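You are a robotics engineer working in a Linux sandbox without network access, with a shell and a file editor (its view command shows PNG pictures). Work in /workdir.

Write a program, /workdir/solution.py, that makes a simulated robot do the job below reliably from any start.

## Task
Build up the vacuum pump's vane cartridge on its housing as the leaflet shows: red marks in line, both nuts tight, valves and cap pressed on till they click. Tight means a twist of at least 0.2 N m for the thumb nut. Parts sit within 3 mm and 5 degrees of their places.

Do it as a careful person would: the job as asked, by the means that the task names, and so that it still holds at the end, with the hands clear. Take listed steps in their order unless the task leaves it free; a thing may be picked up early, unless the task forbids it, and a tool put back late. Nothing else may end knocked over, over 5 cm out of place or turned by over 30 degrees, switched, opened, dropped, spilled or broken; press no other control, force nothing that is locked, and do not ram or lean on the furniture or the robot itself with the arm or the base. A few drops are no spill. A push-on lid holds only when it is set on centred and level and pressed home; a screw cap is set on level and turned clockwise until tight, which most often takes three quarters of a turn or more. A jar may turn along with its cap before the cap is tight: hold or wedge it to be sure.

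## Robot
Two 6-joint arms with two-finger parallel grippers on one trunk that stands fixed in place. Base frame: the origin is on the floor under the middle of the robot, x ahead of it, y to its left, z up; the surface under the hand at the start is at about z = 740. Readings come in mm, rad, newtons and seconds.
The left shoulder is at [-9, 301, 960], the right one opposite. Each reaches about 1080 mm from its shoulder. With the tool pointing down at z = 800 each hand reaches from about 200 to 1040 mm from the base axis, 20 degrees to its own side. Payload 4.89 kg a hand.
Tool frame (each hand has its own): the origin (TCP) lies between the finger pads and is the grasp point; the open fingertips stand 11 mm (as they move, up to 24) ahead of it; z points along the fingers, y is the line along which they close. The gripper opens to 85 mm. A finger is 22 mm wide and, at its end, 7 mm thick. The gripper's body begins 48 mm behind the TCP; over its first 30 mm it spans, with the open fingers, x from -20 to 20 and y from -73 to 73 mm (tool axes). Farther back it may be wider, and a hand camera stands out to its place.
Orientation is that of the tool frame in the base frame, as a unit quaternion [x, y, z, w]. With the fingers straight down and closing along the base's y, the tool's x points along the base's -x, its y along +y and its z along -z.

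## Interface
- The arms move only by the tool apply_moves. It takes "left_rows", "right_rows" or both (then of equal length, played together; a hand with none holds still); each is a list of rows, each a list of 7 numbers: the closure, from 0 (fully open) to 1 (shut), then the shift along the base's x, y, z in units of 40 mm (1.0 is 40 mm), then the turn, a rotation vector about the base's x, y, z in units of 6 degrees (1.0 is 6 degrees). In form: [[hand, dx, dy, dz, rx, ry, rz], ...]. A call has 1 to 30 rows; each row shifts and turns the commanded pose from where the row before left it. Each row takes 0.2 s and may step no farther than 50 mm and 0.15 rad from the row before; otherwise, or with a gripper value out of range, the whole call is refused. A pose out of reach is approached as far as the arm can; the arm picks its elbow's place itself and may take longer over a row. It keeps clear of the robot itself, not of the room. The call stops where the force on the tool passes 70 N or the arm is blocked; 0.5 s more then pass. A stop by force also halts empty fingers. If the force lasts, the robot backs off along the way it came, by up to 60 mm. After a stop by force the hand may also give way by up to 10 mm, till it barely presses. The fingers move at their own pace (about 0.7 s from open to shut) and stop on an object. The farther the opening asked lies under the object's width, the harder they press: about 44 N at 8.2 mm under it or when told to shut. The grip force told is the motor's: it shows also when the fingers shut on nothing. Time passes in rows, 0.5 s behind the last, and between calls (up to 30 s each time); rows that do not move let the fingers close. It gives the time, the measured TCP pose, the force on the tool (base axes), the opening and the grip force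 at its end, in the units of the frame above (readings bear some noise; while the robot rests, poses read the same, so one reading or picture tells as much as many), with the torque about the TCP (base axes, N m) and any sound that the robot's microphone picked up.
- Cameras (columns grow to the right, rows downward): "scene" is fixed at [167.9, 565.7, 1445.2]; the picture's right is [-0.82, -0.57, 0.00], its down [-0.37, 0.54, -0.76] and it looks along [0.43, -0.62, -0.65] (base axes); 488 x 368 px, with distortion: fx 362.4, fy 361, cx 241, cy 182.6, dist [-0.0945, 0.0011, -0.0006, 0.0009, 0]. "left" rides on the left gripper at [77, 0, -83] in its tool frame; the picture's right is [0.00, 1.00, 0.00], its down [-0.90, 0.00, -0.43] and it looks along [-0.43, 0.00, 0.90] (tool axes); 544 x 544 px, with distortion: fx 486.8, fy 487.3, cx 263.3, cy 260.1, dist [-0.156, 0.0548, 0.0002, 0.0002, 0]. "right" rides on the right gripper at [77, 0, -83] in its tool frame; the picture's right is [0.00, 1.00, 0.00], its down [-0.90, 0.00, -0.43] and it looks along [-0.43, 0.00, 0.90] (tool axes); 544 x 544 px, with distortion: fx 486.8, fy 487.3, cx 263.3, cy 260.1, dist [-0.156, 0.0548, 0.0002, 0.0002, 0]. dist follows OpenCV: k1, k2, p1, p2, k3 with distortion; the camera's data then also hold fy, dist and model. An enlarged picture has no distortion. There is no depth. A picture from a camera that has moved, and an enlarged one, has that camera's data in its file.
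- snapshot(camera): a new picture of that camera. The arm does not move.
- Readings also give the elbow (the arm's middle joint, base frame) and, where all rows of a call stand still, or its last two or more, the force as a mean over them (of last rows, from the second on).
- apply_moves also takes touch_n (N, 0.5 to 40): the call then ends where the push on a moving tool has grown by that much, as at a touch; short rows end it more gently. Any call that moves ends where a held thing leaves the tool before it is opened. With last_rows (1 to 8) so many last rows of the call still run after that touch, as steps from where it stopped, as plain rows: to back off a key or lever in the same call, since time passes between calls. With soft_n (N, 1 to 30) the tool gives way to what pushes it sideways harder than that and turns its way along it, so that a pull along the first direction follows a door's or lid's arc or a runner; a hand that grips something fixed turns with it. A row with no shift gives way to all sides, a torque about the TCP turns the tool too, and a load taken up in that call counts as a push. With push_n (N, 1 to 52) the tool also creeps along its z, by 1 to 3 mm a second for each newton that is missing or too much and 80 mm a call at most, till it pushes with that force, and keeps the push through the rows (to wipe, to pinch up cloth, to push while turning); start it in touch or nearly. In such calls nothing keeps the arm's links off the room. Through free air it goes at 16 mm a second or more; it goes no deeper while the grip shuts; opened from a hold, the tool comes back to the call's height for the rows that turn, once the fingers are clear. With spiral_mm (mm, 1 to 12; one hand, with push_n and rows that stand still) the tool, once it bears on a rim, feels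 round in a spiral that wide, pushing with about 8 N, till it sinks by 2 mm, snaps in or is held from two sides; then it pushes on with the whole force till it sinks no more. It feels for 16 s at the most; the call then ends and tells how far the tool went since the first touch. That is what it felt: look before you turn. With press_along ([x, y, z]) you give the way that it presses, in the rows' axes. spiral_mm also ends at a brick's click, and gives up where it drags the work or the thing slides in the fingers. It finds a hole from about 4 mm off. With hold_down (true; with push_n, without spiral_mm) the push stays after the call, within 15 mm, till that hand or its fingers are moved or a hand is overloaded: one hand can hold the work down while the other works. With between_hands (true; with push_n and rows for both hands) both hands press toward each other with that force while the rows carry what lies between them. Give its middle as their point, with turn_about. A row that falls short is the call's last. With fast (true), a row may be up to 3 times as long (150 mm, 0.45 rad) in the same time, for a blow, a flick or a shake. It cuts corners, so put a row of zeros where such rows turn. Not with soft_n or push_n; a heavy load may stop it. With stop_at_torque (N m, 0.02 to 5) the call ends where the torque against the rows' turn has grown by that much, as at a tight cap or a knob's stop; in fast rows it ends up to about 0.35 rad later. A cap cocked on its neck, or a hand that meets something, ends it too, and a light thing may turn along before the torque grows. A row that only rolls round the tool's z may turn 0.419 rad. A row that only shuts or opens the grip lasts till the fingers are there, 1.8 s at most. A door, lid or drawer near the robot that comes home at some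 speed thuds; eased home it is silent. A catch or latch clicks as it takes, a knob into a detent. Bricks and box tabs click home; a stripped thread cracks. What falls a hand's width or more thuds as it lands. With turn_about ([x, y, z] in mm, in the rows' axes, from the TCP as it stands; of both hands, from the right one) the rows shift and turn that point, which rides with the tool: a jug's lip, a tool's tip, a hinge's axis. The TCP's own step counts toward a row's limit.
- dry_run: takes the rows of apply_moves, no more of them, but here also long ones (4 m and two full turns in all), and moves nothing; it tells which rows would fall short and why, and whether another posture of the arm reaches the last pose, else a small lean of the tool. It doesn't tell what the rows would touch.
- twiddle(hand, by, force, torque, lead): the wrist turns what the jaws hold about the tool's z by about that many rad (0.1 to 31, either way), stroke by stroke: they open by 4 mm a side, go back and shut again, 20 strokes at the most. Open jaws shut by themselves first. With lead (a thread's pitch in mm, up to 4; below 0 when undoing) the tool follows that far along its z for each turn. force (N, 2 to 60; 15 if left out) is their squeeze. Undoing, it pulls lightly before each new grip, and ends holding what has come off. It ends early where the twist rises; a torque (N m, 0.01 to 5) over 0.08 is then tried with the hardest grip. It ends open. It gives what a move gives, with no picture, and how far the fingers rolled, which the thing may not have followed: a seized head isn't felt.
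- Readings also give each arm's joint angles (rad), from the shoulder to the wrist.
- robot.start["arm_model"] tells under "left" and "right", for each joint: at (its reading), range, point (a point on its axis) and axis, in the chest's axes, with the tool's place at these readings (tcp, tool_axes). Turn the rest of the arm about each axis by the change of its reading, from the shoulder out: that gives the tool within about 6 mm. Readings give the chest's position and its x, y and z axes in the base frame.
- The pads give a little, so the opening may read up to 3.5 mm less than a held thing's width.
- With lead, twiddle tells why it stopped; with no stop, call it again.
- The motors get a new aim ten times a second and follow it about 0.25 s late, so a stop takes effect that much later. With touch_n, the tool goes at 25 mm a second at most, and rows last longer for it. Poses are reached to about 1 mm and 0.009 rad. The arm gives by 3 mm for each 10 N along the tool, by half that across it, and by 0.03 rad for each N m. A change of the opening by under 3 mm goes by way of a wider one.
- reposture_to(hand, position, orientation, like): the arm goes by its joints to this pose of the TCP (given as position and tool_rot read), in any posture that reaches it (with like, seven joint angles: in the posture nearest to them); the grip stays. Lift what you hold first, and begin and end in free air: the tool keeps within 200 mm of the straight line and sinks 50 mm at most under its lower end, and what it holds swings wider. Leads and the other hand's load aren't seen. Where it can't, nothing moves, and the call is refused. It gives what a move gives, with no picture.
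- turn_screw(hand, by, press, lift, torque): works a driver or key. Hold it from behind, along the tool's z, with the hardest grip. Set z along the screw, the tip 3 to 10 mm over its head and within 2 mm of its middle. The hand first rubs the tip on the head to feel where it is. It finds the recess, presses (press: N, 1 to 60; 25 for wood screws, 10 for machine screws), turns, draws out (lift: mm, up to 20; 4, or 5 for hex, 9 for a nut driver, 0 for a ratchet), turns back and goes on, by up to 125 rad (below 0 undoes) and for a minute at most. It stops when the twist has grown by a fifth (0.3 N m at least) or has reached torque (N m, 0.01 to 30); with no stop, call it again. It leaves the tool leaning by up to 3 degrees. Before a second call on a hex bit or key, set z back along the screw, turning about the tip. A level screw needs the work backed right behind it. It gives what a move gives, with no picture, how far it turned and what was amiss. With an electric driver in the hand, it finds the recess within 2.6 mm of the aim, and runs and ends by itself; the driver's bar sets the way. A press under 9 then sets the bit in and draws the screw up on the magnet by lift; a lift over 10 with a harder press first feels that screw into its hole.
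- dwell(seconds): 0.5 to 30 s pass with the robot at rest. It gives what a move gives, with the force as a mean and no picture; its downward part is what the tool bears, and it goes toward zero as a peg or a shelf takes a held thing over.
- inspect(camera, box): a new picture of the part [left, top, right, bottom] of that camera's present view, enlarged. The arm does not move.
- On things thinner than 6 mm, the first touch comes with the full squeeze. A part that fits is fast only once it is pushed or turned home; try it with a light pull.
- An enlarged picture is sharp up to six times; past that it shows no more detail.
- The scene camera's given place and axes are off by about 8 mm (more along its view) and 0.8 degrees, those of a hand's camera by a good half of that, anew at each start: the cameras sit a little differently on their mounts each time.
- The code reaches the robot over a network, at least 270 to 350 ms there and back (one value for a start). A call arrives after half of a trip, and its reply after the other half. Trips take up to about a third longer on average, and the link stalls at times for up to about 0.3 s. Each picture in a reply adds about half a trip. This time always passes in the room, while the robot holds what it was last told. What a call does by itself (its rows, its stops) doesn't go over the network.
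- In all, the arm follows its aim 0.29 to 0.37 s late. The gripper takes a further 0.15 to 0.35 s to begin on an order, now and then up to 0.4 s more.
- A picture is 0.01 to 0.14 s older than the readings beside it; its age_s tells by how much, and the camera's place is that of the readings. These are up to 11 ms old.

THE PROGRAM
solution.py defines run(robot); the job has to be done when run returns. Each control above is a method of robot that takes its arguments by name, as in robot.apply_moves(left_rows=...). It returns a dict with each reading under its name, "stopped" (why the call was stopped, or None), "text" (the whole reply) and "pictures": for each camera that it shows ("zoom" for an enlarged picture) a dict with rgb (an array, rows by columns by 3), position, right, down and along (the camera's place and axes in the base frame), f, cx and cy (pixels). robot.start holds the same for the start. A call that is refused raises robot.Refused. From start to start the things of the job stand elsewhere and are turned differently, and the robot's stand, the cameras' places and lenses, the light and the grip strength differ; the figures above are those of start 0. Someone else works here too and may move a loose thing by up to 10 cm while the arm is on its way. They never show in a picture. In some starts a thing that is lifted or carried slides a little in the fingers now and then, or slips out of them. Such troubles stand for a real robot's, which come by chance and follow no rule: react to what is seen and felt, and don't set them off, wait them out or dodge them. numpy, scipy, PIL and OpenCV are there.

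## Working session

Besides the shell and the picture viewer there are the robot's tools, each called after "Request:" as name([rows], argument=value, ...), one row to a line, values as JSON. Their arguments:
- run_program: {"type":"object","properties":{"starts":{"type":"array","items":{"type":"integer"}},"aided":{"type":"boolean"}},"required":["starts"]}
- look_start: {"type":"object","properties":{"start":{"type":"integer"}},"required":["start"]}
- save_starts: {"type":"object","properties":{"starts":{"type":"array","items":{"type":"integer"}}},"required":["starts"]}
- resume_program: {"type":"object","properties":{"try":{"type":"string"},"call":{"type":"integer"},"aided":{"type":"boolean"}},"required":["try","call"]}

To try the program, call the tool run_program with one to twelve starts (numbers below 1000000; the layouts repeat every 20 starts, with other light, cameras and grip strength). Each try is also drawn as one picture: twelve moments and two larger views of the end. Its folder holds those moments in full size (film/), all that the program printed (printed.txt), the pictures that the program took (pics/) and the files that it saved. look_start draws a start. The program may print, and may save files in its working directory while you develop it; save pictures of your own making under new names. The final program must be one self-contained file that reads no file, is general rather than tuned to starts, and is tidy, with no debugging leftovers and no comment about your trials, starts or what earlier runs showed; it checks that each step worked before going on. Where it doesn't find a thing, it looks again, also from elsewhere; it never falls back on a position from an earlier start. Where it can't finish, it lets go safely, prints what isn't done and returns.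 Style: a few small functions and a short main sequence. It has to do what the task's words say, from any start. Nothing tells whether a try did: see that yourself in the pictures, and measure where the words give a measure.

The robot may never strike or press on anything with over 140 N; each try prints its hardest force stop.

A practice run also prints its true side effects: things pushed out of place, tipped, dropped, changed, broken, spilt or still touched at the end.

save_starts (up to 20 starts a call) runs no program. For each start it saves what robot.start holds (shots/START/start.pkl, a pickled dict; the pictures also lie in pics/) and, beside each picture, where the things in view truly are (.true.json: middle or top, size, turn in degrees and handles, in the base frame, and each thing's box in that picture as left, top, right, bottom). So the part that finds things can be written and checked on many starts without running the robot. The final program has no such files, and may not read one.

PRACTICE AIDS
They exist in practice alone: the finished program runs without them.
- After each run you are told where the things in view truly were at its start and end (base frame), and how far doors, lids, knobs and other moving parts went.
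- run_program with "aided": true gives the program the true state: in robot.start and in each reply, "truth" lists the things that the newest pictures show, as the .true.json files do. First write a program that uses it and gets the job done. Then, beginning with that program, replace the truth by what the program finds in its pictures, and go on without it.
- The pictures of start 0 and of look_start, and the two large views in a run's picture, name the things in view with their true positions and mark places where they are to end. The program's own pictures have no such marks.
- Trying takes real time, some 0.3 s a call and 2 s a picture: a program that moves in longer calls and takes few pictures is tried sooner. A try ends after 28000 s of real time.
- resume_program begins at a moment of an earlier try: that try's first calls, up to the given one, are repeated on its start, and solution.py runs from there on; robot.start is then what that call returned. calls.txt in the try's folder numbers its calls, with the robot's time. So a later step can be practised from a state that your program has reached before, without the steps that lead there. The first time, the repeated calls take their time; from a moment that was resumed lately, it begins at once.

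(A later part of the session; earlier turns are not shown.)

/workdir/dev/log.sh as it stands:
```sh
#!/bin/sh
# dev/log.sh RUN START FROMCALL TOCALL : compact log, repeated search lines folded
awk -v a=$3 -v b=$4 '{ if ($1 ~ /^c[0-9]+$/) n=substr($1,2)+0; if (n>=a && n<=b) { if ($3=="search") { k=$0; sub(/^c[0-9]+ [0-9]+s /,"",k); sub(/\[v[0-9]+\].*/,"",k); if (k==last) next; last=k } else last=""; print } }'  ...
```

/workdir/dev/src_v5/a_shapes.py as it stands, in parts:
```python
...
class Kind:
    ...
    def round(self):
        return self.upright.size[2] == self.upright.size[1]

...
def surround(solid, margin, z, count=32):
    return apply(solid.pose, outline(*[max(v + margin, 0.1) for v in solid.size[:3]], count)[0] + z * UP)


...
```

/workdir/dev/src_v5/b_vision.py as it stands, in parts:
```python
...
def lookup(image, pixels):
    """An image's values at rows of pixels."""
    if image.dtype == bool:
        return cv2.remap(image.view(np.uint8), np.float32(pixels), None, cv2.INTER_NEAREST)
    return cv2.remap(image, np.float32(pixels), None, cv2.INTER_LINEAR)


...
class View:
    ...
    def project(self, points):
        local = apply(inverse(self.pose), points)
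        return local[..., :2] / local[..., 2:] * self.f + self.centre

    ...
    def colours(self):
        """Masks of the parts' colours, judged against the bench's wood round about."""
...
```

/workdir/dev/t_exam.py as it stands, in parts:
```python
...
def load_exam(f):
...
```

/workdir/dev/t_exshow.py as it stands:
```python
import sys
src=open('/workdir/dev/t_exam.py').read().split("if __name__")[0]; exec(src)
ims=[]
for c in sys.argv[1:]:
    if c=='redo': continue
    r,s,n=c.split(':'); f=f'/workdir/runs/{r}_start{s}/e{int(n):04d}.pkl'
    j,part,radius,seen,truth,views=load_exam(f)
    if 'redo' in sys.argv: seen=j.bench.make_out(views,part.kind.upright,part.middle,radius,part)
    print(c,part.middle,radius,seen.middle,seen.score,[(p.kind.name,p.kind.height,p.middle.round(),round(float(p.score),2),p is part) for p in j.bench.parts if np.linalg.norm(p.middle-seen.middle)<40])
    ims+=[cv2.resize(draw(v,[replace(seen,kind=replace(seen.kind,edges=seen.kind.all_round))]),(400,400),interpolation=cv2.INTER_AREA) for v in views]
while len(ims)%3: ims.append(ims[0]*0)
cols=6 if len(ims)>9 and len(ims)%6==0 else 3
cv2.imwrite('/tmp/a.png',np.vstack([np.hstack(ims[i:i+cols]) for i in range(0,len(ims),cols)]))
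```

```bash
cd /workdir; dev/log.sh 017 128 295 500 230 | head -40; echo; dev/log.sh 017 131 360 510 230 | head -40
```

```text
c295 822s == step 0 tall rotor 
c295 822s == TEST tall vane 
c297 826s plan (6.25, 1.95, 0.5, 23.6) [ 726.65 -242.38 752.15] -90.09 right plain direct 
c299 831s look tall vane 23.60 right [ 726.65 -242.38 752.15] [ 1.12 -0.11 0. ] 0.77 [v20]
c306 841s gripped 4.20 room 2.14 grip [-4. -0. 35.61] 0 16.90 slip [ 0.46 -0.33 0.15] 
c307 844s ! apply_moves [('heard', 'thud')] 
c307 844s DROPPED tall vane 3 [ 725.1 -236.9 916.8] 
c311 850s search tall vane [((6.25, 1.95, 0.5, 23.6), ([520., -61., 740.]), 0.66)] [[745.0, -241.0, 760.0]] [v21] T:[([747.0, -241.0, 759.0], 90)]
c318 865s postures [(26, 0.68, 51), (78, 0.9, 0), (46, 0.76, 65)] 
c318 865s colour [0.34, 0.0, 0.0] 0.41 
c318 865s examined tall vane [ 748.98 -244.13 760.15] 11.12 3.90 [ 746.02 -241.09 759.1 ] 0 0.00 [e318] T:[([747.0, -241.0, 759.0], 90)]
c320 876s search tall vane [((6.25, 1.95, 0.5, 23.6), ([520., -61., 740.]), 0.66)] [[745.0, -241.0, 760.0]] [v22] T:[([747.0, -241.0, 759.0], 90)]
c327 891s postures [(22, 0.64, 52), (75, 0.87, 0), (47, 0.77, 65)] 
c327 891s colour [0.16, 0.09, 0.0] 0.22 
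c327 891s examined tall vane [ 751.92 -239.97 760.15] 11.12 3.90 [ 745.98 -240.8 759.1 ] 0 0.00 [e327] T:[([747.0, -241.0, 759.0], 90)]
c329 901s search tall vane [((6.25, 1.95, 0.5, 23.6), ([520., -61., 740.]), 0.66)] [] [v23] T:[([747.0, -241.0, 759.0], 90)]
c330 901s search tall vane [((6.25, 1.95, 0.5, 23.6), ([520., -61., 740.]), 0.66)] [v24] T:[([747.0, -241.0, 759.0], 90)]
c333 910s search tall vane [((6.25, 1.95, 0.5, 23.6), ([520., -61., 740.]), 0.66)] [] [v26] T:[([747.0, -241.0, 759.0], 90)]
c334 910s search tall vane [((6.25, 1.95, 0.5, 23.6), ([520., -61., 740.]), 0.66)] [v27] T:[([747.0, -241.0, 759.0], 90)]
c336 916s search tall vane [((6.25, 1.95, 0.5, 23.6), ([520., -61., 740.]), 0.66)] [] [v28] T:[([747.0, -241.0, 759.0], 90)]
c339 920s search tall vane [((6.25, 1.95, 0.5, 23.6), ([520., -61., 740.]), 0.66)] [v30] T:[([520.0, -61.0, 752.0], 0), ([747.0, -241.0, 759.0], 90)]
c341 927s search tall vane [((6.25, 1.95, 0.5, 23.6), ([520., -61., 740.]), 0.66)] [] [v31] T:[([520.0, -61.0, 752.0], 0), ([747.0, -241.0, 759.0], 90)]
c342 927s search tall vane [((6.25, 1.95, 0.5, 23.6), ([520., -61., 740.]), 0.66)] [v32] T:[([520.0, -61.0, 752.0], 0), ([747.0, -241.0, 759.0], 90)]
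c344 936s search tall vane [((6.25, 1.95, 0.5, 23.6), ([520., -61., 740.]), 0.66)] [] [v33] T:[([520.0, -61.0, 752.0], 0), ([747.0, -241.0, 759.0], 90)]
c345 936s search tall vane [((6.25, 1.95, 0.5, 23.6), ([520., -61., 740.]), 0.66)] [v34] T:[([520.0, -61.0, 752.0], 0), ([747.0, -241.0, 759.0], 90)]
c348 944s search tall vane [((6.25, 1.95, 0.5, 23.6), ([ 727., -242., 752.]), 0.9), ((6.25, 1.95, 0.5, 23.6), ([520., -61., 740.]), 0.56)] [[521.0, -59.0, 745.0]] [v36] T:[([520.0, -61.0, 752.0], 0), ([747.0, -241.0, 759.0], 90)]
c350 951s plan (6.25, 1.95, 0.5, 23.6) [ 726.65 -242.38 752.15] -90.09 right plain direct 
c352 956s look tall vane 23.60 right [ 726.65 -242.38 752.15] [1.47 0.43 0. ] 0.23 [v37]
the tall vane is not where it seemed to be
c356 963s search tall vane [((6.25, 1.95, 0.5, 23.6), ([520., -61., 740.]), 0.56)] [] [v38] T:[([747.0, -241.0, 759.0], 90)]
c357 963s search tall vane [((6.25, 1.95, 0.5, 23.6), ([520., -61., 740.]), 0.56)] [v39] T:[([747.0, -241.0, 759.0], 90)]
c359 967s search tall vane [((6.25, 1.95, 0.5, 23.6), ([520., -61., 740.]), 0.56)] [] [v40] T:[([747.0, -241.0, 759.0], 90)]
c360 967s search tall vane [((6.25, 1.95, 0.5, 23.6), ([520., -61., 740.]), 0.56)] [v41] T:[([747.0, -241.0, 759.0], 90)]
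c362 973s search tall vane [((6.25, 1.95, 0.5, 23.6), ([520., -61., 740.]), 0.56)] [] [v42] T:[([747.0, -241.0, 759.0], 90)]
c363 973s search tall vane [((6.25, 1.95, 0.5, 23.6), ([520., -61., 740.]), 0.56)] [v43] T:[([747.0, -241.0, 759.0], 90)]
c366 982s search tall vane [((6.25, 1.95, 0.5, 23.6), ([520., -61., 740.]), 0.56)] [] [v45] T:[([747.0, -241.0, 759.0], 90)]
c367 982s search tall vane [((6.25, 1.95, 0.5, 23.6), ([520., -61., 740.]), 0.56)] [v46] T:[([747.0, -241.0, 759.0], 90)]
c369 988s search tall vane [((6.25, 1.95, 0.5, 23.6), ([520., -61., 740.]), 0.56)] [[741.0, -246.0, 760.0]] [v47] T:[([520.0, -61.0, 752.0], 0), ([747.0, -241.0, 759.0], 90)]
c371 988s search tall vane [((6.25, 1.95, 0.5, 23.6), ([520., -61., 740.]), 0.56)] [v48] T:[([520.0, -61.0, 752.0], 0), ([747.0, -241.0, 759.0], 90)]
c373 995s search tall vane [((6.25, 1.95, 0.5, 23.6), ([520., -61., 740.]), 0.56)] [] [v49] T:[([520.0, -61.0, 752.0], 0), ([747.0, -241.0, 759.0], 90)]

c360 1014s == step 0 shaft seal 
c360 1014s == TEST tall vane 
c362 1019s plan (6.25, 1.95, 0.5, 23.6) [ 727.37 -292.11 751.9 ] -90.14 right plain direct 
c364 1023s look tall vane 23.60 right [ 727.37 -292.11 751.9 ] [0.7 0.09 0. ] 0.78 [v32]
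c367 1028s gripped 3.80 room 2.04 grip [ 4. 0. 35.61] 0 16.90 slip [ 0.37 -0.13 -0.3 ] 
c368 1031s DROPPED tall vane 1 [ 728.8 -297.2 917.4] 
c372 1038s search tall vane [((6.25, 1.95, 0.5, 23.6), ([ 727., -292., 752.]), 0.9), ((6.25, 1.95, 0.5, 23.6), ([550., -33., 740.]), 0.83)] [[747.0, -292.0, 760.0]] [v33] T:[([743.0, -292.0, 759.0], 90)]
c374 1045s plan (6.25, 1.95, 0.5, 23.6) [ 727.37 -292.11 751.9 ] -90.14 right plain direct 
c376 1049s look tall vane 23.60 right [ 727.37 -292.11 751.9 ] [1. 3.13 0. ] 0.33 [v34]
the tall vane is not where it seemed to be
c380 1056s search tall vane [((6.25, 1.95, 0.5, 23.6), ([ 727., -292., 752.]), 0.9), ((6.25, 1.95, 0.5, 23.6), ([550., -33., 740.]), 0.83)] [[747.0, -292.0, 760.0]] [v35] T:[([743.0, -292.0, 759.0], 90)]
c382 1062s plan (6.25, 1.95, 0.5, 23.6) [ 727.37 -292.11 751.9 ] -90.14 right plain direct 
c384 1066s look tall vane 23.60 right [ 727.37 -292.11 751.9 ] [1.06 3.78 0. ] 0.38 [v36]
the tall vane is not where it seemed to be
c388 1074s search tall vane [((6.25, 1.95, 0.5, 23.6), ([550., -33., 740.]), 0.83)] [[742.0, -292.0, 760.0]] [v37] T:[([743.0, -292.0, 759.0], 90)]
c395 1090s postures [(15, 0.57, 42), (84, 0.93, 0), (43, 0.76, 68)] 
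c395 1090s colour [0.16, 0.97, 0.0] 1.00 
c395 1090s examined tall vane [ 742.34 -291.82 759.9 ] 11.12 3.90 [ 743.13 -291.06 758.85] 0 1.13 [e395] T:[([743.0, -292.0, 759.0], 90)]
c401 1112s postures [(16, 0.6, 41), (81, 0.9, 0), (33, 0.68, 59)] 
c401 1112s colour [1.0, 1.0, 0.0] 1.00 
c401 1112s examined tall vane [ 743.13 -291.06 758.85] 8 3.90 [ 743.35 -291.33 758.85] 0 1.10 [e401] T:[([743.0, -292.0, 759.0], 90)]
c401 1112s plan (11.8, 6.25, 0.5, 3.9) [ 743.35 -291.33 756.9 ] -177.03 right turn ((195.0), (-165.0)) 
c405 1132s gripped 12.90 room 6.00 grip [ 4.38 0. 30.56] 42 25.50 slip [-0.57 -0.82 0.04] 
c406 1136s ! apply_moves stopped in row 13 (right hand): the held thing left the tool; the commanded pose is now the measured one [('heard', 'thud')] 
the tall vane has left the fingers
c410 1141s search tall vane [((6.25, 1.95, 0.5, 23.6), ([550., -33., 740.]), 0.83)] [] [v38] T:[([727.0, -293.0, 759.0], 90)]
c411 1141s search tall vane [((6.25, 1.95, 0.5, 23.6), ([550., -33., 740.]), 0.83)] [v39] T:[([727.0, -293.0, 759.0], 90)]
c413 1146s search tall vane [((6.25, 1.95, 0.5, 23.6), ([550., -33., 740.]), 0.83)] [] [v40] T:[([727.0, -293.0, 759.0], 90)]
c414 1146s search tall vane [((6.25, 1.95, 0.5, 23.6), ([550., -33., 740.]), 0.83)] [v41] T:[([727.0, -293.0, 759.0], 90)]
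c416 1153s search tall vane [((6.25, 1.95, 0.5, 23.6), ([550., -33., 740.]), 0.83)] [] [v42] T:[([727.0, -293.0, 759.0], 90)]
c417 1153s search tall vane [((6.25, 1.95, 0.5, 23.6), ([550., -33., 740.]), 0.83)] [v43] T:[([727.0, -293.0, 759.0], 90)]
c420 1163s search tall vane [((6.25, 1.95, 0.5, 23.6), ([550., -33., 740.]), 0.83)] [] [v45] T:[([727.0, -293.0, 759.0], 90)]
c421 1163s search tall vane [((6.25, 1.95, 0.5, 23.6), ([550., -33., 740.]), 0.83)] [v46] T:[([727.0, -293.0, 759.0], 90)]
c424 1173s search tall vane [((6.25, 1.95, 0.5, 23.6), ([550., -33., 740.]), 0.83)] [] [v47] T:[([727.0, -293.0, 759.0], 90)]
c428 1181s search tall vane [((6.25, 1.95, 0.5, 23.6), ([550., -33., 740.]), 0.83)] [v49] T:[([550.0, -34.0, 752.0], 0), ([727.0, -293.0, 759.0], 90)]
c430 1188s search tall vane [((6.25, 1.95, 0.5, 23.6), ([550., -33., 740.]), 0.83)] [] [v50] T:[([550.0, -34.0, 752.0], 0), ([727.0, -293.0, 759.0], 90)]
c431 1188s search tall vane [((6.25, 1.95, 0.5, 23.6), ([550., -33., 740.]), 0.83)] [v51] T:[([550.0, -34.0, 752.0], 0), ([727.0, -293.0, 759.0], 90)]
c433 1196s search tall vane [((6.25, 1.95, 0.5, 23.6), ([550., -33., 740.]), 0.83)] [] [v52] T:[([550.0, -34.0, 752.0], 0), ([727.0, -293.0, 759.0], 90)]
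c434 1196s search tall vane [((6.25, 1.95, 0.5, 23.6), ([550., -33., 740.]), 0.83)] [v53] T:[([550.0, -34.0, 752.0], 0), ([727.0, -293.0, 759.0], 90)]
c437 1204s search tall vane [((6.25, 1.95, 0.5, 23.6), ([550., -34., 740.]), 0.77)] [] [v55] T:[([550.0, -34.0, 752.0], 0), ([727.0, -293.0, 759.0], 90)]
```

```bash
cd /workdir; export OMP_NUM_THREADS=1 OPENBLAS_NUM_THREADS=1; cat > /tmp/c.py <<'E'
exec(open('/workdir/dev/t_exam.py').read().split("if __name__")[0])
ims=[]
for c in sys.argv[1:]:
    r,s,n=c.split(':'); f=f'/workdir/runs/{r}_start{s}/e{int(n):04d}.pkl'
    j,part,radius,seen,truth,views=load_exam(f)
    for v in views:
        r,g,b=cv2.split(np.log(cv2.GaussianBlur(v.rgb.astype(np.float32),(0,0),0.7)+6))
        tones=np.dstack([r-b,g-(r+b)/2,(r+g+b)/3])
        top=surround(seen,-2,seen.kind.height)
        px=v.project(top)[None]
        t=np.median(lookup(tones,px)[0],axis=0)
        print(c,'vane',t,'wood',v.camera.wood,'diff',t-v.camera.wood,{k:round(float(lookup(m,px).mean()),2) for k,m in v.colours.items() if lookup(m,px).mean()>0})
        ims.append(cv2.resize(v.rgb[...,::-1],(300,300),interpolation=cv2.INTER_AREA))
cv2.imwrite('/tmp/a.png',np.vstack([np.hstack(ims[i:i+3]) for i in range(0,len(ims),3)]))
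E
python3 /tmp/c.py 017:128:318 017:131:395 017:125:428
```

```text
017:128:318 vane [ 0.75 -0.    4.43] wood [0.43 0.06 4.8 ] diff [ 0.32 -0.06 -0.37] {'brown': 0.44}
017:128:318 vane [ 0.73 -0.    4.4 ] wood [0.43 0.06 4.8 ] diff [ 0.3  -0.06 -0.39] {'wood': 0.88}
017:128:318 vane [ 0.62 -0.03  4.59] wood [0.43 0.06 4.8 ] diff [ 0.18 -0.09 -0.21] {'wood': 1.0}
017:131:395 vane [0.86 0.   4.17] wood [0.56 0.06 4.73] diff [ 0.3  -0.06 -0.56] {'brown': 0.34, 'wood': 0.31}
017:131:395 vane [0.87 0.   3.97] wood [0.56 0.06 4.73] diff [ 0.31 -0.06 -0.75] {'brown': 1.0}
017:131:395 vane [ 0.73 -0.02  4.42] wood [0.56 0.06 4.73] diff [ 0.18 -0.09 -0.31] {'wood': 1.0}
017:125:428 vane [ 0.81 -0.    4.47] wood [0.47 0.06 4.76] diff [ 0.34 -0.06 -0.29] {'brown': 0.78}
017:125:428 vane [ 0.81 -0.    4.37] wood [0.47 0.06 4.76] diff [ 0.33 -0.06 -0.39] {'brown': 1.0}
017:125:428 vane [ 0.67 -0.02  4.67] wood [0.47 0.06 4.76] diff [ 0.2  -0.08 -0.08] {'brown': 1.0}
```

View /tmp/a.png

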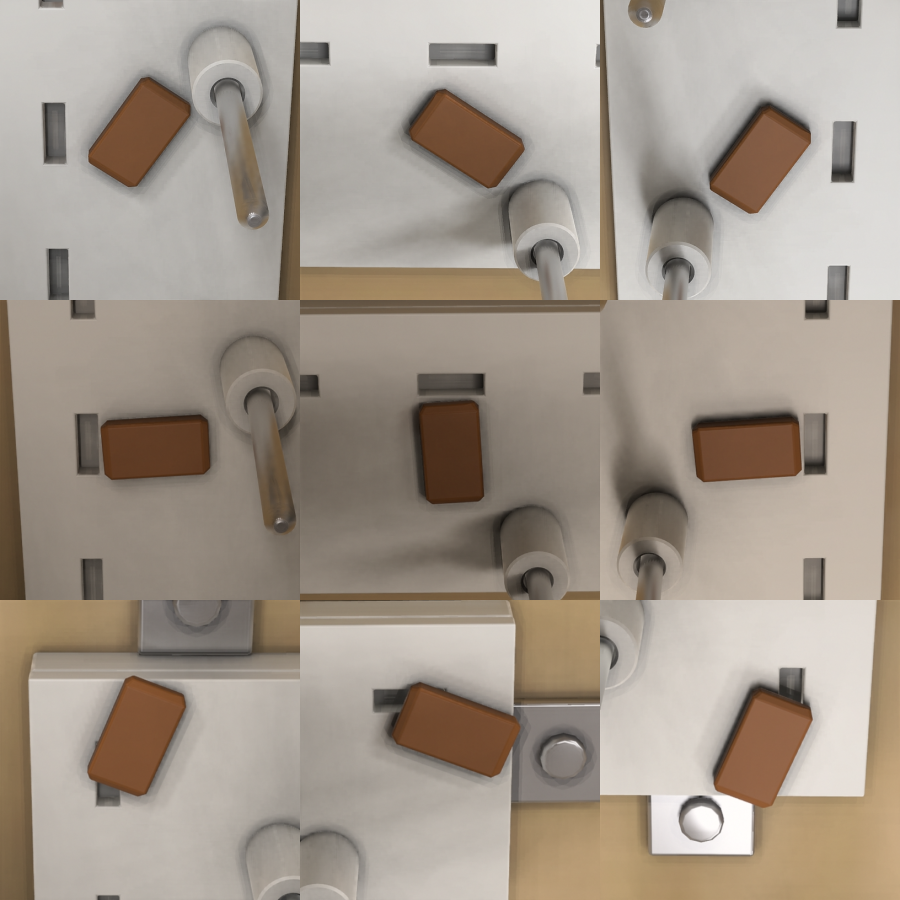

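```bash
cd /workdir; dev/log.sh 017 136 212 460 200 | grep -v " search " | head -60
```

```text
c212 625s == step 0 shaft seal 
c212 625s == TEST dowel pin 
c214 629s plan (2.5, 2.5, 2.5, 84.0) [ 863.63 -223.87 752.38] -90.04 right plain direct 
c216 632s look dowel pin 84.00 right [ 863.63 -223.87 752.38] [1.06 0.24 0. ] 0.52 [v11]
c219 638s gripped 5.00 room 6.00 grip [ 0. -0. 99.05] 0 18.00 slip [ 0.75 -0.45 -0.63] 
c220 640s ! apply_moves [('heard', 'thud')] 
c220 640s DROPPED dowel pin 3 [ 851.8 -186.9 979.2] 
c232 657s postures [(5, 0.46, 37), (54, 0.71, 14)] 
c232 657s colour [0.94, 1.0, 0.96] 0.50 
c232 657s examined dowel pin [ 906.37 -199.45 744.98] 29.00 5.00 [ 889.11 -202.18 757.23] 14 0.79 [e232] T:[([889.0, -202.0, 757.0], 76), ([864.0, -296.0, 794.0], 0)]
c238 684s postures [(-13, 0.34, 48), (57, 0.72, 14)] 
c238 684s colour [0.97, 1.0, 0.97] 0.50 
c238 684s examined dowel pin [ 889.11 -202.18 757.23] 8 5.00 [ 888.95 -202.31 757.6 ] 14 0.80 [e238] T:[([889.0, -202.0, 757.0], 76), ([864.0, -296.0, 794.0], 0)]
c238 684s plan (42.0, 2.5, 0.5, 5.0) [ 888.38 -202.48 755.17] 17.12 right None None 
c238 684s drag dowel pin [ 888.38 -202.48 755.17] [ 889.52 -202.13 783.95] [-28.01 35.22 0. ] 
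c244 713s dragged [-28.02 34.33 -16.95] 
c256 730s postures [(0, 0.46, 34), (-7, 0.34, 9)] 
c256 730s colour [1.0, 1.0, 1.0] 0.00 
c256 730s examined dowel pin [ 905.56 -198.52 744.98] 29.00 84.00 [ 916.75 -214.84 775.21] 34 0.00 [e256] T:[([890.0, -202.0, 756.0], 70), ([864.0, -296.0, 794.0], 0)]
c262 757s postures [(-2, 0.43, 47), (45, 0.64, 20)] 
c262 757s colour [0.84, 0.94, 0.93] 0.52 
c262 757s examined dowel pin [ 863.63 -223.87 794.38] 29.00 5.00 [ 889.91 -202.49 755.98] 20 0.72 [e262] T:[([890.0, -202.0, 756.0], 70), ([864.0, -296.0, 794.0], 0)]
c268 782s postures [(-9, 0.37, 40), (48, 0.66, 20)] 
c268 782s colour [0.88, 0.95, 0.92] 0.51 
c268 782s examined dowel pin [ 889.91 -202.49 755.98] 8 5.00 [ 889.66 -202.51 756.53] 20 0.74 [e268] T:[([890.0, -202.0, 756.0], 70), ([864.0, -296.0, 794.0], 0)]
c268 782s plan (42.0, 2.5, 0.5, 5.0) [ 888.88 -202.85 754.18] 23.88 right None None 
c268 782s drag dowel pin [ 888.88 -202.85 754.18] [ 890.44 -202.17 782.81] [ 5.09 44.71 0. ] 
c273 810s dragged [ 6.26 38.87 -18.71] 
c287 844s postures [(7, 0.48, 52), (42, 0.62, 18)] 
c287 844s colour [0.91, 0.99, 0.94] 0.56 
c287 844s examined dowel pin [ 905.16 -193.12 744.98] 29.00 5.00 [ 892.38 -197.25 755.45] 18 0.71 [e287] T:[([892.0, -197.0, 755.0], 71), ([864.0, -296.0, 794.0], 0)]
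c293 870s postures [(-9, 0.36, 45), (50, 0.68, 19)] 
c293 870s colour [0.86, 0.99, 0.95] 0.54 
c293 870s examined dowel pin [ 863.63 -223.87 794.38] 29.00 5.00 [ 891.99 -197.35 755.41] 19 0.77 [e293] T:[([892.0, -197.0, 755.0], 71), ([864.0, -296.0, 794.0], 0)]
c303 898s postures [(-1, 0.45, 31), (47, 0.64, 19)] 
c303 898s colour [0.91, 0.97, 0.98] 0.54 
c303 898s examined dowel pin [ 904.22 -188.32 744.98] 29.00 5.00 [ 892.1 -197.32 755.56] 19 0.73 [e303] T:[([892.0, -197.0, 755.0], 71), ([864.0, -296.0, 794.0], 0)]
c309 923s postures [(-1, 0.41, 49), (50, 0.66, 19)] 
c309 923s colour [0.86, 1.0, 0.93] 0.56 
c309 923s examined dowel pin [ 863.63 -223.87 794.38] 29.00 5.00 [ 892.06 -197.63 755.47] 19 0.75 [e309] T:[([892.0, -197.0, 755.0], 71), ([864.0, -296.0, 794.0], 0)]
c319 950s postures [(11, 0.49, 20), (45, 0.65, 19)] 
c319 950s colour [0.88, 1.0, 0.96] 0.56 
c319 950s examined dowel pin [ 903.02 -196.54 744.98] 29.00 5.00 [ 892.1 -197.51 755.9 ] 19 0.74 [e319] T:[([892.0, -197.0, 755.0], 71), ([864.0, -296.0, 794.0], 0)]
c325 976s postures [(0, 0.43, 47), (49, 0.67, 19)] 
c325 976s colour [0.86, 0.98, 0.91] 0.54 
c325 976s examined dowel pin [ 863.63 -223.87 794.38] 29.00 5.00 [ 892.04 -197.48 755.63] 19 0.76 [e325] T:[([892.0, -197.0, 755.0], 71), ([864.0, -296.0, 794.0], 0)]
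c338 1027s postures [(0, 0.45, 34), (43, 0.63, 18)] 
c338 1027s colour [0.86, 1.0, 1.0] 0.56 
c338 1027s examined dowel pin [ 904.38 -192.25 744.98] 29.00 5.00 [ 891.91 -197.51 755.49] 18 0.72 [e338] T:[([892.0, -197.0, 755.0], 71), ([864.0, -296.0, 794.0], 0)]
c349 1056s postures [(1, 0.46, 41), (-7, 0.34, 12)] 
c349 1056s colour [0.96, 1.0, 1.0] 0.00 
c349 1056s examined dowel pin [ 903.84 -200.6 744.98] 29.00 84.00 [ 917.49 -221.01 772.77] 41 0.00 [e349] T:[([892.0, -197.0, 755.0], 71), ([864.0, -296.0, 794.0], 0)]
c355 1081s postures [(-7, 0.37, 47), (51, 0.69, 19)] 
c355 1081s colour [0.88, 0.97, 0.95] 0.52 
c355 1081s examined dowel pin [ 863.63 -223.87 794.38] 29.00 5.00 [ 891.99 -197.42 755.43] 19 0.77 [e355] T:[([892.0, -197.0, 755.0], 71), ([864.0, -296.0, 794.0], 0)]
c372 1129s postures [(-2, 0.39, 48), (52, 0.7, 19)] 
c372 1129s colour [0.89, 0.99, 0.94] 0.55 
c372 1129s examined dowel pin [ 863.63 -223.87 794.38] 29.00 5.00 [ 892.01 -197.44 755.12] 19 0.79 [e372] T:[([892.0, -197.0, 755.0], 71), ([864.0, -296.0, 794.0], 0)]
c381 1159s postures [(-2, 0.42, 47), (53, 0.71, 19)] 
c381 1159s colour [0.89, 0.96, 0.95] 0.52 
```

```bash
cd /workdir; dev/log.sh 017 137 70 222 200 | grep -v " search " | head -30; echo; dev/log.sh 017 134 40 200 200 | grep -v " search " | head -30; echo;  dev/log.sh 017 126 199 376 200 | grep -v " search " | head -60
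```

```text
c70 166s == step 0 shaft seal 
c70 166s == TEST tall vane 
c72 169s plan (6.25, 1.95, 0.5, 23.6) [ 728.32 -206.12 751.96] -90.00 right plain direct 
c74 174s look tall vane 23.60 right [ 728.32 -206.12 751.96] [-0.18 0.63 0. ] 0.85 [v4]
c79 182s gripped 4.00 room 2.21 grip [ 4. -0. 35.61] 0 16.90 slip [-0.12 0.72 0.53] 
c80 184s ! apply_moves [('heard', 'thud')] 
c80 184s DROPPED tall vane 4 [ 724. -122.4 918.3] 
c91 207s postures [(32, 0.74, 42), (9, 0.45, 3), (72, 0.85, 0)] 
c91 207s colour [0.97, 1.0, 1.0] 1.00 
c91 207s examined tall vane [ 723.35 -141.21 744.96] 11.12 12.50 [ 722.08 -141.11 746.21] 0 1.05 [e91] T:[([722.0, -141.0, 746.0], 90), ([728.0, -242.0, 764.0], 0)]
c97 229s postures [(28, 0.68, 0), (8, 0.43, 5), (71, 0.82, 0)] 
c97 229s colour [0.97, 1.0, 1.0] 1.00 
c97 229s examined tall vane [ 722.08 -141.11 746.21] 8 12.50 [ 722. -141.13 746.21] 0 1.02 [e97] T:[([722.0, -141.0, 746.0], 90), ([728.0, -242.0, 764.0], 0)]
c97 229s plan (11.8, 1.95, 0.5, 12.5) [ 722. -141.13 739.96] -84.00 right turn ((45.0), (-285.0)) 
c104 256s gripped 7.60 room 4.66 grip [ 3.49 0. 30.73] 35 16.90 slip [ 0.29 0.25 -0.03] 
the fingers missed the tall vane
c115 280s postures [(28, 0.73, 46), (11, 0.41, 0), (65, 0.78, 0)] 
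c115 280s colour [1.0, 1.0, 0.97] 1.00 
c115 280s examined tall vane [ 721.77 -141.88 744.96] 11.12 12.50 [ 720.52 -142.3 746.21] 0 0.98 [e115] T:[([720.0, -142.0, 746.0], 90), ([728.0, -242.0, 764.0], 0)]
c121 305s postures [(26, 0.64, 0), (6, 0.46, 44), (60, 0.79, 0)] 
c121 305s colour [1.0, 1.0, 0.94] 1.00 
c121 305s examined tall vane [ 720.52 -142.3 746.21] 8 12.50 [ 720.69 -142.16 746.21] 0 0.99 [e121] T:[([720.0, -142.0, 746.0], 90), ([728.0, -242.0, 764.0], 0)]
c121 305s plan (11.8, 1.95, 0.5, 12.5) [ 720.69 -142.16 739.96] -84.11 right turn ((45.0), (-285.0)) 
c128 332s gripped 7.70 room 3.26 grip [ 3.49 0. 30.73] 35 16.90 slip [-0.52 0.29 0.22] 
the fingers missed the tall vane
c221 548s RESULT tall vane MISSING 381 [([719.0, -143.0, 746.0], 90), ([728.0, -242.0, 764.0], 0)] 
c222 553s == step 0 shaft seal 
c222 553s == TEST dowel pin 

c48 84s left housing [ 715.97 -159.65 779.79] -90.10 0.76 
c48 84s parts [('dowel pin', 763, -323, 1.0), ('dowel pin', 763, -395, 1.0), ('tall rotor', 679, 60, 0.92), ('tall vane', 727, -305, 0.9), ('tall vane', 727, -341, 0.9), ('middle plate', 729, 158, 0.8
c48 84s == step 0 shaft seal 
c48 84s == TEST tall vane 
c51 122s plan (6.25, 1.95, 0.5, 23.6) [ 727.38 -305.59 751.46] -89.86 right plain direct 
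c53 126s look tall vane 23.60 right [ 727.38 -305.59 751.46] [ 0.99 -0.5 0. ] 0.79 [v1]
c61 137s gripped 3.90 room 1.45 grip [-4. 0. 35.61] 0 16.90 slip [ 0.31 -0.27 -0.46] 
c62 139s DROPPED tall vane 1 [ 730.2 -302. 916.5] 
c68 152s plan (6.25, 1.95, 0.5, 23.6) [ 727.38 -305.59 751.46] -89.86 right plain direct 
c70 156s look tall vane 23.60 right [ 727.38 -305.59 751.46] [ 0.92 -0.21 0. ] 0.25 [v3]
the tall vane is not where it seemed to be
c76 169s plan (6.25, 1.95, 0.5, 23.6) [ 727.38 -305.59 751.46] -89.86 right plain direct 
c78 173s look tall vane 23.60 right [ 727.38 -305.59 751.46] [0.94 0.14 0. ] 0.25 [v5]
the tall vane is not where it seemed to be
c89 196s postures [(9, 0.55, 48), (16, 0.61, 45), (66, 0.8, 0)] 
c89 196s colour [0.0, 0.19, 0.12] 0.41 
c89 196s examined tall vane [ 741.49 -310.62 759.46] 11.12 12.50 [ 736.51 -310.7 762.71] 0 0.00 [e89] T:[([737.0, -311.0, 763.0], 90), ([728.0, -342.0, 764.0], 0)]
c98 222s postures [(13, 0.62, 52), (15, 0.61, 45), (67, 0.81, 0)] 
c98 222s colour [0.0, 0.19, 0.12] 0.28 
c98 222s examined tall vane [ 741.49 -310.67 759.46] 11.12 12.50 [ 736.7 -310.72 762.71] 0 0.00 [e98] T:[([737.0, -311.0, 763.0], 90), ([728.0, -342.0, 764.0], 0)]
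c199 453s RESULT tall vane MISSING 369 [] 
c200 458s == step 0 shaft seal 
c200 458s == TEST short rotor 

c199 490s == step 0 tall rotor 
c199 490s == TEST tall vane 
c201 495s plan (6.25, 1.95, 0.5, 23.6) [ 727.57 -205.47 751.68] -90.04 right plain direct 
c203 499s look tall vane 23.60 right [ 727.57 -205.47 751.68] [ 0.08 -0.65 0. ] 0.78 [v21]
c210 509s gripped 3.80 room 1.64 grip [ 4. -0. 35.61] 0 16.90 slip [-0.25 -0.75 -0.29] 
c211 512s ! apply_moves [('heard', 'thud')] 
c211 512s DROPPED tall vane 4 [ 720.6 -123.4 913.4] 
c222 533s postures [(18, 0.6, 51), (57, 0.85, 14), (41, 0.78, 68)] 
c222 533s colour [1.0, 1.0, 1.0] 1.00 
c222 533s examined tall vane [ 726.24 -168.97 744.68] 11.12 3.90 [ 726.94 -168.78 744.14] 14 1.05 [e222] T:[([727.0, -169.0, 744.0], 80), ([728.0, -242.0, 764.0], 0)]
c228 556s postures [(21, 0.63, 52), (51, 0.7, 0), (19, 0.58, 27)] 
c228 556s colour [1.0, 1.0, 0.97] 1.00 
c228 556s examined tall vane [ 726.94 -168.78 744.14] 8 3.90 [ 726.98 -169.42 741.63] 0 0.90 [e228] T:[([727.0, -169.0, 744.0], 80), ([728.0, -242.0, 764.0], 0)]
c228 556s plan (11.8, 6.25, 0.5, 3.9) [ 726.98 -169.42 739.68] 2.12 right None None 
c228 556s drag tall vane [ 726.98 -169.42 739.68] [ 722.98 -169.57 767.5 ] [-44.71 5.09 0. ] 
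c233 584s dragged [-41.38 4.37 -3.6 ] 
c243 605s postures [(19, 0.61, 48), (56, 0.73, 0), (43, 0.74, 66)] 
c243 605s colour [1.0, 1.0, 0.97] 1.00 
c243 605s examined tall vane [ 723.17 -169.57 744.68] 11.12 3.90 [ 724.22 -169.71 741.63] 0 0.93 [e243] T:[([724.0, -170.0, 744.0], 81), ([728.0, -242.0, 764.0], 0)]
c249 628s postures [(20, 0.6, 51), (59, 0.88, 8), (41, 0.77, 68)] 
c249 628s colour [1.0, 1.0, 1.0] 1.00 
c249 628s examined tall vane [ 724.22 -169.71 741.63] 8 3.90 [ 724.21 -169.62 743.22] 8 1.08 [e249] T:[([724.0, -170.0, 744.0], 81), ([728.0, -242.0, 764.0], 0)]
c249 628s plan (11.8, 6.25, 0.5, 3.9) [ 724.47 -169.57 741.29] -177.73 right None None 
c249 628s drag tall vane [ 724.47 -169.57 741.29] [ 723.94 -169.68 769.08] [-44.71 5.09 0. ] 
c255 652s dragged [-42.04 4.18 -5.28] 
c273 690s postures [(17, 0.59, 50), (74, 0.89, 0), (52, 0.82, 69)] 
c273 690s colour [1.0, 1.0, 1.0] 1.00 
c273 690s examined tall vane [ 715.33 -163.88 751.48] 8 3.90 [ 721.35 -168.73 741.63] 0 1.09 [e273] T:[([721.0, -169.0, 742.0], 90), ([728.0, -242.0, 764.0], 0)]
the tall vane is no longer there
c296 742s postures [(16, 0.58, 38), (76, 0.89, 0), (46, 0.81, 69)] 
c296 742s colour [1.0, 1.0, 1.0] 1.00 
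c296 742s examined tall vane [ 714.67 -166.78 751.48] 8 3.90 [ 721.33 -168.57 741.63] 0 1.09 [e296] T:[([721.0, -169.0, 742.0], 90), ([728.0, -242.0, 764.0], 0)]
the tall vane is no longer there
c309 775s postures [(14, 0.56, 38), (85, 0.92, 0), (49, 0.82, 65)] 
c309 775s colour [1.0, 1.0, 1.0] 1.00 
c309 775s examined tall vane [ 715.56 -164.46 751.48] 8 3.90 [ 721.41 -169.06 741.63] 0 1.12 [e309] T:[([721.0, -169.0, 742.0], 90), ([728.0, -242.0, 764.0], 0)]
the tall vane is no longer there
c335 830s postures [(15, 0.6, 36), (75, 0.91, 0), (46, 0.8, 69)] 
c335 830s colour [1.0, 1.0, 1.0] 1.00 
c335 830s examined tall vane [ 714.91 -166.66 751.48] 8 3.90 [ 721.31 -168.94 741.63] 0 1.11 [e335] T:[([721.0, -169.0, 742.0], 90), ([728.0, -242.0, 764.0], 0)]
the tall vane is no longer there
c349 861s postures [(17, 0.59, 46), (73, 0.89, 0), (48, 0.85, 68)] 
c349 861s colour [1.0, 1.0, 1.0] 1.00 
c349 861s examined tall vane [ 715.06 -164.58 751.48] 8 3.90 [ 721.35 -168.47 741.63] 0 1.09 [e349] T:[([721.0, -169.0, 742.0], 90), ([728.0, -242.0, 764.0], 0)]
the tall vane is no longer there
c363 894s postures [(16, 0.57, 45), (77, 0.91, 0), (45, 0.81, 69)] 
c363 894s colour [1.0, 1.0, 1.0] 1.00 
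c363 894s examined tall vane [ 715.29 -164.7 751.48] 8 3.90 [ 721.28 -168.71 741.63] 0 1.11 [e363] T:[([721.0, -169.0, 742.0], 90), ([728.0, -242.0, 764.0], 0)]
the tall vane is no longer there
c375 922s postures [(17, 0.58, 47), (76, 0.86, 0), (51, 0.82, 69)] 
c375 922s colour [1.0, 1.0, 1.0] 1.00 
c375 922s examined tall vane [ 715.17 -164.49 751.48] 8 3.90 [ 721.31 -168.93 741.63] 0 1.06 [e375] T:[([721.0, -169.0, 742.0], 90), ([728.0, -242.0, 764.0], 0)]
the tall vane is no longer there
c375 922s RESULT tall vane FAILED 431 [([721.0, -169.0, 742.0], 90), ([728.0, -242.0, 764.0], 0)] 
c376 930s == step 0 shaft seal 
c376 930s == TEST end cover 
```

```bash
cd /workdir; sed -n 100,106p runs/017_start137/calls.txt | cut -c1-400; ls runs/017_start137/pics | head -5;  ls runs/017_start137/pics | wc -l; dev/log.sh 017 123 204 430 200 | grep -v " search " | grep -v "postures\|colour" | head -60
```

```text
100 246.1 s apply_moves
101 247.3 s apply_moves
102 248.6 s apply_moves
103 249.8 s apply_moves
104 255.8 s apply_moves
105 257.4 s apply_moves
106 259.4 s apply_moves
000_left.json
000_left.png
000_right.json
000_right.png
000_scene.json
334
c204 484s == step 0 shaft seal 
c204 484s == TEST short vane 
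c206 487s plan (6.25, 1.95, 0.5, 15.6) [609.62 32.53 740.07] -5.64 right plain direct 
c208 491s look short vane 15.60 right [609.62 32.53 740.07] [-0. 0.12 0. ] 0.87 [v58]
c212 497s gripped 4.00 room 6.00 grip [ 4. 0. 31.11] 0 16.90 slip [ 0.61 0.13 -0.18] 
c213 500s ! apply_moves [('heard', 'thud')] 
c213 500s DROPPED short vane 3 [614. 33.1 913. ] 
c224 520s examined short vane [626.28 46.69 745.07] 11.12 3.90 [628.06 46.66 742.02] 0 1.07 [e224] T:[([628.0, 47.0, 742.0], 90)]
c230 549s examined short vane [628.06 46.66 742.02] 8 3.90 [628.18 46.76 742.02] 0 1.07 [e230] T:[([628.0, 47.0, 742.0], 90)]
c230 549s plan (7.8, 6.25, 0.5, 3.9) [628.18 46.76 740.07] 144.00 right plain ((-150.0), (-240.0)) 
c236 573s gripped 15.70 room 2.50 grip [-9. 0. 24.49] 0 20.60 slip [-0.92 0.72 -0.46] 
c239 582s lowered -0.83 
c247 598s examined short vane [476.13 89.91 742.02] 8 3.90 [475.03 91.77 742.02] 0 1.09 [e247] T:[([475.0, 92.0, 742.0], 90)]
c247 598s plan (7.8, 6.25, 0.5, 3.9) [475.03 91.77 740.07] 89.51 right turn ((45.0), (-120.0)) 
c254 626s gripped 12.60 room 6.00 grip [-9.4 0. 27.7] 61 25.50 slip [-0.69 2.01 -2.14] 
c255 628s FELL SHORT [476.7 111.1 859.4] [ 577.9 -111.74 913.03] 
c257 631s FELL SHORT [477.2 110.1 868.3] [ 577.9 -111.74 913.03] 
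the right arm does not reach far enough
c260 635s FELL SHORT [477.2 110.1 868.3] [ 577.9 -111.74 913.03] 
c262 637s FELL SHORT [477.2 110.1 868.3] [ 577.9 -111.74 913.03] 
the right arm does not reach far enough
c265 641s FELL SHORT [477.2 110.1 868.3] [ 577.9 -111.74 913.03] 
c267 643s FELL SHORT [477.2 110.1 868.3] [ 577.9 -111.74 913.03] 
the right arm does not reach far enough
c270 647s FELL SHORT [477.2 110.1 868.3] [ 577.9 -111.74 913.03] 
c272 649s FELL SHORT [477.2 110.1 868.3] [ 577.9 -111.74 913.03] 
the right arm does not reach far enough
c275 653s FELL SHORT [477.2 110.1 868.3] [ 577.9 -111.74 913.03] 
c277 655s FELL SHORT [477.2 110.1 868.3] [ 577.9 -111.74 913.03] 
the right arm does not reach far enough
c280 659s FELL SHORT [477.2 110.1 868.3] [ 577.9 -111.74 913.03] 
c282 661s FELL SHORT [477.2 110.1 868.3] [ 577.9 -111.74 913.03] 
the right arm does not reach far enough
c285 665s FELL SHORT [477.2 110.1 868.3] [ 577.9 -111.74 913.03] 
c287 667s FELL SHORT [477.2 110.1 868.3] [ 577.9 -111.74 913.03] 
the right arm does not reach far enough
c290 671s FELL SHORT [477.2 110.1 868.3] [ 577.9 -111.74 913.03] 
c292 673s FELL SHORT [477.2 110.1 868.3] [ 577.9 -111.74 913.03] 
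the right arm does not reach far enough
c293 674s RESULT short vane FAILED 190 [([476.0, 96.0, 846.0], 100)] 
c294 676s FELL SHORT [477.2 110.1 868.3] [ 577.9 -111.74 913.03] 
c296 678s FELL SHORT [477.2 110.1 868.3] [ 577.9 -111.74 913.03] 
the right arm does not reach far enough
c297 679s == TEST spacer collar 
the short vane has left the fingers
c307 689s examined spacer collar [566.41 -29.89 745.07] 8 10 [566.56 -29.57 745.07] 0 1.13 [e307] T:[([567.0, -30.0, 745.0], 0), ([516.0, -127.0, 745.0], 0)]
c307 689s plan (8, 8, 8, 10) [566.56 -29.57 740.07] -140.61 right plain direct 
c308 697s FELL SHORT [477.2 110.1 868.3] [566.56 -29.57 795.07] 
c310 699s FELL SHORT [477.2 110.1 868.3] [566.56 -29.57 795.07] 
the right arm does not reach far enough
c320 710s examined spacer collar [566.56 -29.57 745.07] 8 10 [566.56 -29.58 745.07] 0 1.12 [e320] T:[([567.0, -30.0, 745.0], 0), ([516.0, -127.0, 745.0], 0)]
c320 710s plan (8, 8, 8, 10) [566.56 -29.58 740.07] 18.41 right plain direct 
c321 719s FELL SHORT [477.2 110.1 868.3] [566.56 -29.58 795.07] 
c323 721s FELL SHORT [477.2 110.1 868.3] [566.56 -29.58 795.07] 
the right arm does not reach far enough
c333 731s examined spacer collar [566.56 -29.58 745.07] 8 10 [566.57 -29.59 745.07] 0 1.13 [e333] T:[([567.0, -30.0, 745.0], 0), ([516.0, -127.0, 745.0], 0)]
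c333 731s plan (8, 8, 8, 10) [566.57 -29.59 740.07] -77.11 right plain direct 
c334 740s FELL SHORT [477.2 110.1 868.3] [566.57 -29.59 795.07] 
c336 743s FELL SHORT [477.2 110.1 868.3] [566.57 -29.59 795.07] 
the right arm does not reach far enough
```

```bash
cd /workdir; dev/log.sh 017 138 93 243 200 | grep -v " search " | grep -v "postures\|colour" | head -40; echo; dev/log.sh 017 139 121 354 200 | grep -v " search " | grep -v "postures\|colour" | head -50
```

```text
c93 226s == step 0 shaft seal 
c93 226s == TEST exhaust valve 
c96 233s plan (7, 7, 7, 12) [ 693.85 -268.63 739.89] -0.00 right plain direct 
c98 237s look exhaust valve 12 right [ 693.85 -268.63 739.89] [ 0.52 -0.11 0. ] 0.94 [v7]
c103 244s gripped 13.80 room 5.88 grip [ 0. 0. 30.2] 0 27.00 slip [0.15 0.58 0.51] 
c104 246s ! apply_moves [('heard', 'thud')] 
c104 246s DROPPED exhaust valve 1 [ 694.1 -269.4 876.7] 
c114 265s examined exhaust valve [ 693.5 -208.55 745.89] 8 14 [ 695.24 -208.07 746.89] 0 0.84 [e114] T:[]
c114 265s plan (6.0, 7, 0.5, 14) [ 695.24 -208.07 739.89] 91.53 right None None 
c114 265s drag exhaust valve [ 695.24 -208.07 739.89] [ 695.24 -208.07 777.81] [-41.87 16.49 0. ] 
c119 295s dragged [-40.54 15.27 -14.11] 
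c128 315s examined exhaust valve [ 683.95 -207.26 745.89] 8 14 [ 686.01 -208.83 746.89] 0 1.02 [e128] T:[]
c128 315s plan (6.0, 7, 0.5, 14) [ 686.01 -208.83 739.89] -93.32 right None None 
c128 315s drag exhaust valve [ 686.01 -208.83 739.89] [ 686.01 -208.83 777.81] [-44.71 5.09 0. ] 
c133 348s dragged [-44.31 3.83 -10.21] 
c142 367s examined exhaust valve [ 669.4 -207.57 745.89] 8 14 [ 671.68 -207.45 746.89] 0 0.85 [e142] T:[]
c142 367s plan (6.0, 7, 0.5, 14) [ 671.68 -207.45 739.89] 86.45 right None None 
c142 367s drag exhaust valve [ 671.68 -207.45 739.89] [ 671.68 -207.45 777.81] [-44.71 5.09 0. ] 
c146 397s dragged [-44.58 6.25 -10.31] 
c155 418s examined exhaust valve [ 651.69 -206.27 745.89] 8 14 [ 653.95 -206.28 746.89] 0 1.02 [e155] T:[]
c155 418s plan (6.0, 7, 0.5, 14) [ 653.95 -206.28 739.89] -93.81 right turn ((30.0), (-135.0)) 
c164 448s gripped 13.80 room 2.32 grip [-10.12 0. 27.04] 49 19.00 slip [-0.17 -0.23 -0.23] 
c165 451s ! apply_moves stopped in row 11 (right hand): the held thing left the tool; the commanded pose is now the measured one [] 
the exhaust valve has left the fingers
c180 483s examined exhaust valve [ 756.84 -138.21 754.89] 11.50 14 [ 755.33 -140.31 759.05] 2 0.79 [e180] T:[]
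c186 508s examined exhaust valve [ 755.33 -140.31 759.05] 8 14 [ 755.19 -140.38 758.29] 2 0.83 [e186] T:[]
c186 508s plan (6.0, 7, 0.5, 14) [ 755.47 -140.37 751.3 ] -178.11 right None None 
c186 508s drag exhaust valve [ 755.47 -140.37 751.3 ] [ 761.91 -140.16 789.21] [16.49 41.87 0. ] 
c192 536s dragged [ 15.69 41.96 -17.81] 
c202 555s examined exhaust valve [ 759.83 -127.94 754.89] 11.50 14 [ 754.95 -127.95 758.89] 0 0.77 [e202] T:[]
c208 581s examined exhaust valve [ 754.95 -127.95 758.89] 8 14 [ 755.19 -127.78 758.89] 0 0.74 [e208] T:[]
c208 581s plan (6.0, 7, 0.5, 14) [ 755.19 -127.78 751.89] 175.95 right None None 
c208 581s drag exhaust valve [ 755.19 -127.78 751.89] [ 762.17 -128.27 789.81] [16.49 41.87 0. ] 
c213 612s dragged [ 15.63 41.47 -20.11] 
c223 632s examined exhaust valve [ 765.75 -119.96 744.89] 11.50 14 [ 756.88 -118.93 758.89] 0 0.86 [e223] T:[]
c229 657s examined exhaust valve [ 756.88 -118.93 758.89] 8 14 [ 757.06 -118.66 758.89] 0 0.93 [e229] T:[]
c229 657s plan (6.0, 7, 0.5, 14) [ 757.06 -118.66 751.89] 176.50 right plain ((0.0), (-120.0)) 
c237 683s gripped 13.70 room 1.37 grip [-3.35 -0. 30. ] 30 27.00 slip [-0.83 -0.15 0.47] 
c240 695s lowered -0.27 
c242 699s RESULT exhaust valve TIMEOUT 472 [] 

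c121 329s == step 0 shaft seal 
c121 329s == TEST exhaust valve 
c123 338s plan (7, 7, 7, 12) [ 732.65 -182.08 739.39] -0.00 right plain direct 
c125 348s look exhaust valve 12 right [ 732.65 -182.08 739.39] [0.02 0.76 0. ] 0.96 [v7]
the fingers met something beside the exhaust valve
c138 374s examined exhaust valve [ 732.65 -182.08 745.39] 8 12 [ 732.52 -181.74 745.39] 0 1.15 [e138] T:[([595.0, -179.0, 746.0], 0), ([733.0, -182.0, 746.0], 0)]
c138 374s plan (7, 7, 7, 12) [ 732.52 -181.74 739.39] 91.61 right None None 
there is no room to take the exhaust valve
c148 426s examined exhaust valve [ 732.01 -181.86 745.39] 8 12 [ 732.51 -181.66 745.39] 0 1.13 [e148] T:[([595.0, -179.0, 746.0], 0)]
c148 426s plan (7, 7, 7, 12) [ 732.51 -181.66 739.39] -50.86 right None None 
there is no room to take the exhaust valve
c247 690s examined exhaust valve [ 594.18 -178.17 745.39] 8 12 [ 594.74 -178.47 745.39] 0 1.19 [e247] T:[([595.0, -179.0, 746.0], 0), ([733.0, -182.0, 746.0], 0)]
c247 690s plan (7, 7, 7, 12) [ 594.74 -178.47 739.39] -67.04 right plain direct 
c249 703s look exhaust valve 12 right [ 594.74 -178.47 739.39] [ 0.22 -0.23 0. ] 0.90 [v62]
c252 708s gripped 13.80 room 6.00 grip [ 0. -0. 30.2] 0 27.00 slip [0.04 0.35 0.31] 
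c253 711s DROPPED exhaust valve 1 [ 595. -178.3 876. ] 
c347 936s examined exhaust valve [ 595.91 -146.29 745.39] 8 12 [ 596.69 -146.53 745.39] 0 1.12 [e347] T:[([597.0, -147.0, 746.0], 180), ([733.0, -182.0, 746.0], 0)]
c347 936s plan (7, 7, 7, 12) [ 596.69 -146.53 739.39] -103.64 right turn ((75.0), (-120.0)) 
c352 958s gripped 14.00 room 6.00 grip [-11.65 0. 25.51] 61 27.00 slip [0.16 0.17 0.79] 
c353 964s ! apply_moves stopped in row 28 (right hand): the held thing left the tool; the commanded pose is now the measured one [('heard', 'thud')] 
the exhaust valve has left the fingers
c353 964s RESULT exhaust valve TIMEOUT 635 [([639.0, -165.0, 746.0], 180), ([733.0, -182.0, 746.0], 0)] 
c354 965s == step 0 shaft seal 
c354 965s == TEST thumb nut 
```

```bash
cd /workdir; export OMP_NUM_THREADS=1 OPENBLAS_NUM_THREADS=1; sed -n 94,108p runs/017_start137/calls.txt | cut -c1-400; ls runs/017_start137/pics | sed -n 40,70p | tr '\n' ' '; python3 dev/t_exshow.py 017:137:97 017:139:138 017:126:273
```

```text
94 224.9 s apply_moves
95 225.2 s inspect
96 229.2 s apply_moves
97 229.5 s inspect
98 243.1 s apply_moves
99 244.3 s apply_moves
100 246.1 s apply_moves
101 247.3 s apply_moves
102 248.6 s apply_moves
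103 249.8 s apply_moves
104 255.8 s apply_moves
105 257.4 s apply_moves
106 259.4 s apply_moves
107 265.0 s apply_moves
108 265.3 s snapshot
045_left.png 048_left.json 048_left.png 050_zoom.json 050_zoom.png 053_zoom.json 053_zoom.png 055_zoom.json 055_zoom.png 058_zoom.json 058_zoom.png 060_zoom.json 060_zoom.png 064_right.json 064_right.png 067_zoom.json 067_zoom.png 076_right.json 076_right.png 079_zoom.json 079_zoom.png 082_zoom.json 082_zoom.png 084_zoom.json 084_zoom.png 087_zoom.json 087_zoom.png 090_right.json 090_right.png 093_zoom.json 093_zoom.png 017:137:97 [ 722.08 -141.11  746.21] 8 [ 722.   -141.13  746.21] 1.022308517517306 [('tall vane', 12.5, array([ 722., -141.,  746.]), 1.05, True)]
017:139:138 [ 732.65 -182.08  745.39] 8 [ 732.52 -181.74  745.39] 1.151237262241054 [('exhaust valve', 12, array([ 733., -182.,  745.]), 0.95, True)]
017:126:273 [ 715.33 -163.88  751.48] 8 [ 721.35 -168.73  741.63] 1.0891844460070816 [('tall vane', 23.6, array([ 715., -164.,  751.]), 0.54, True)]
```

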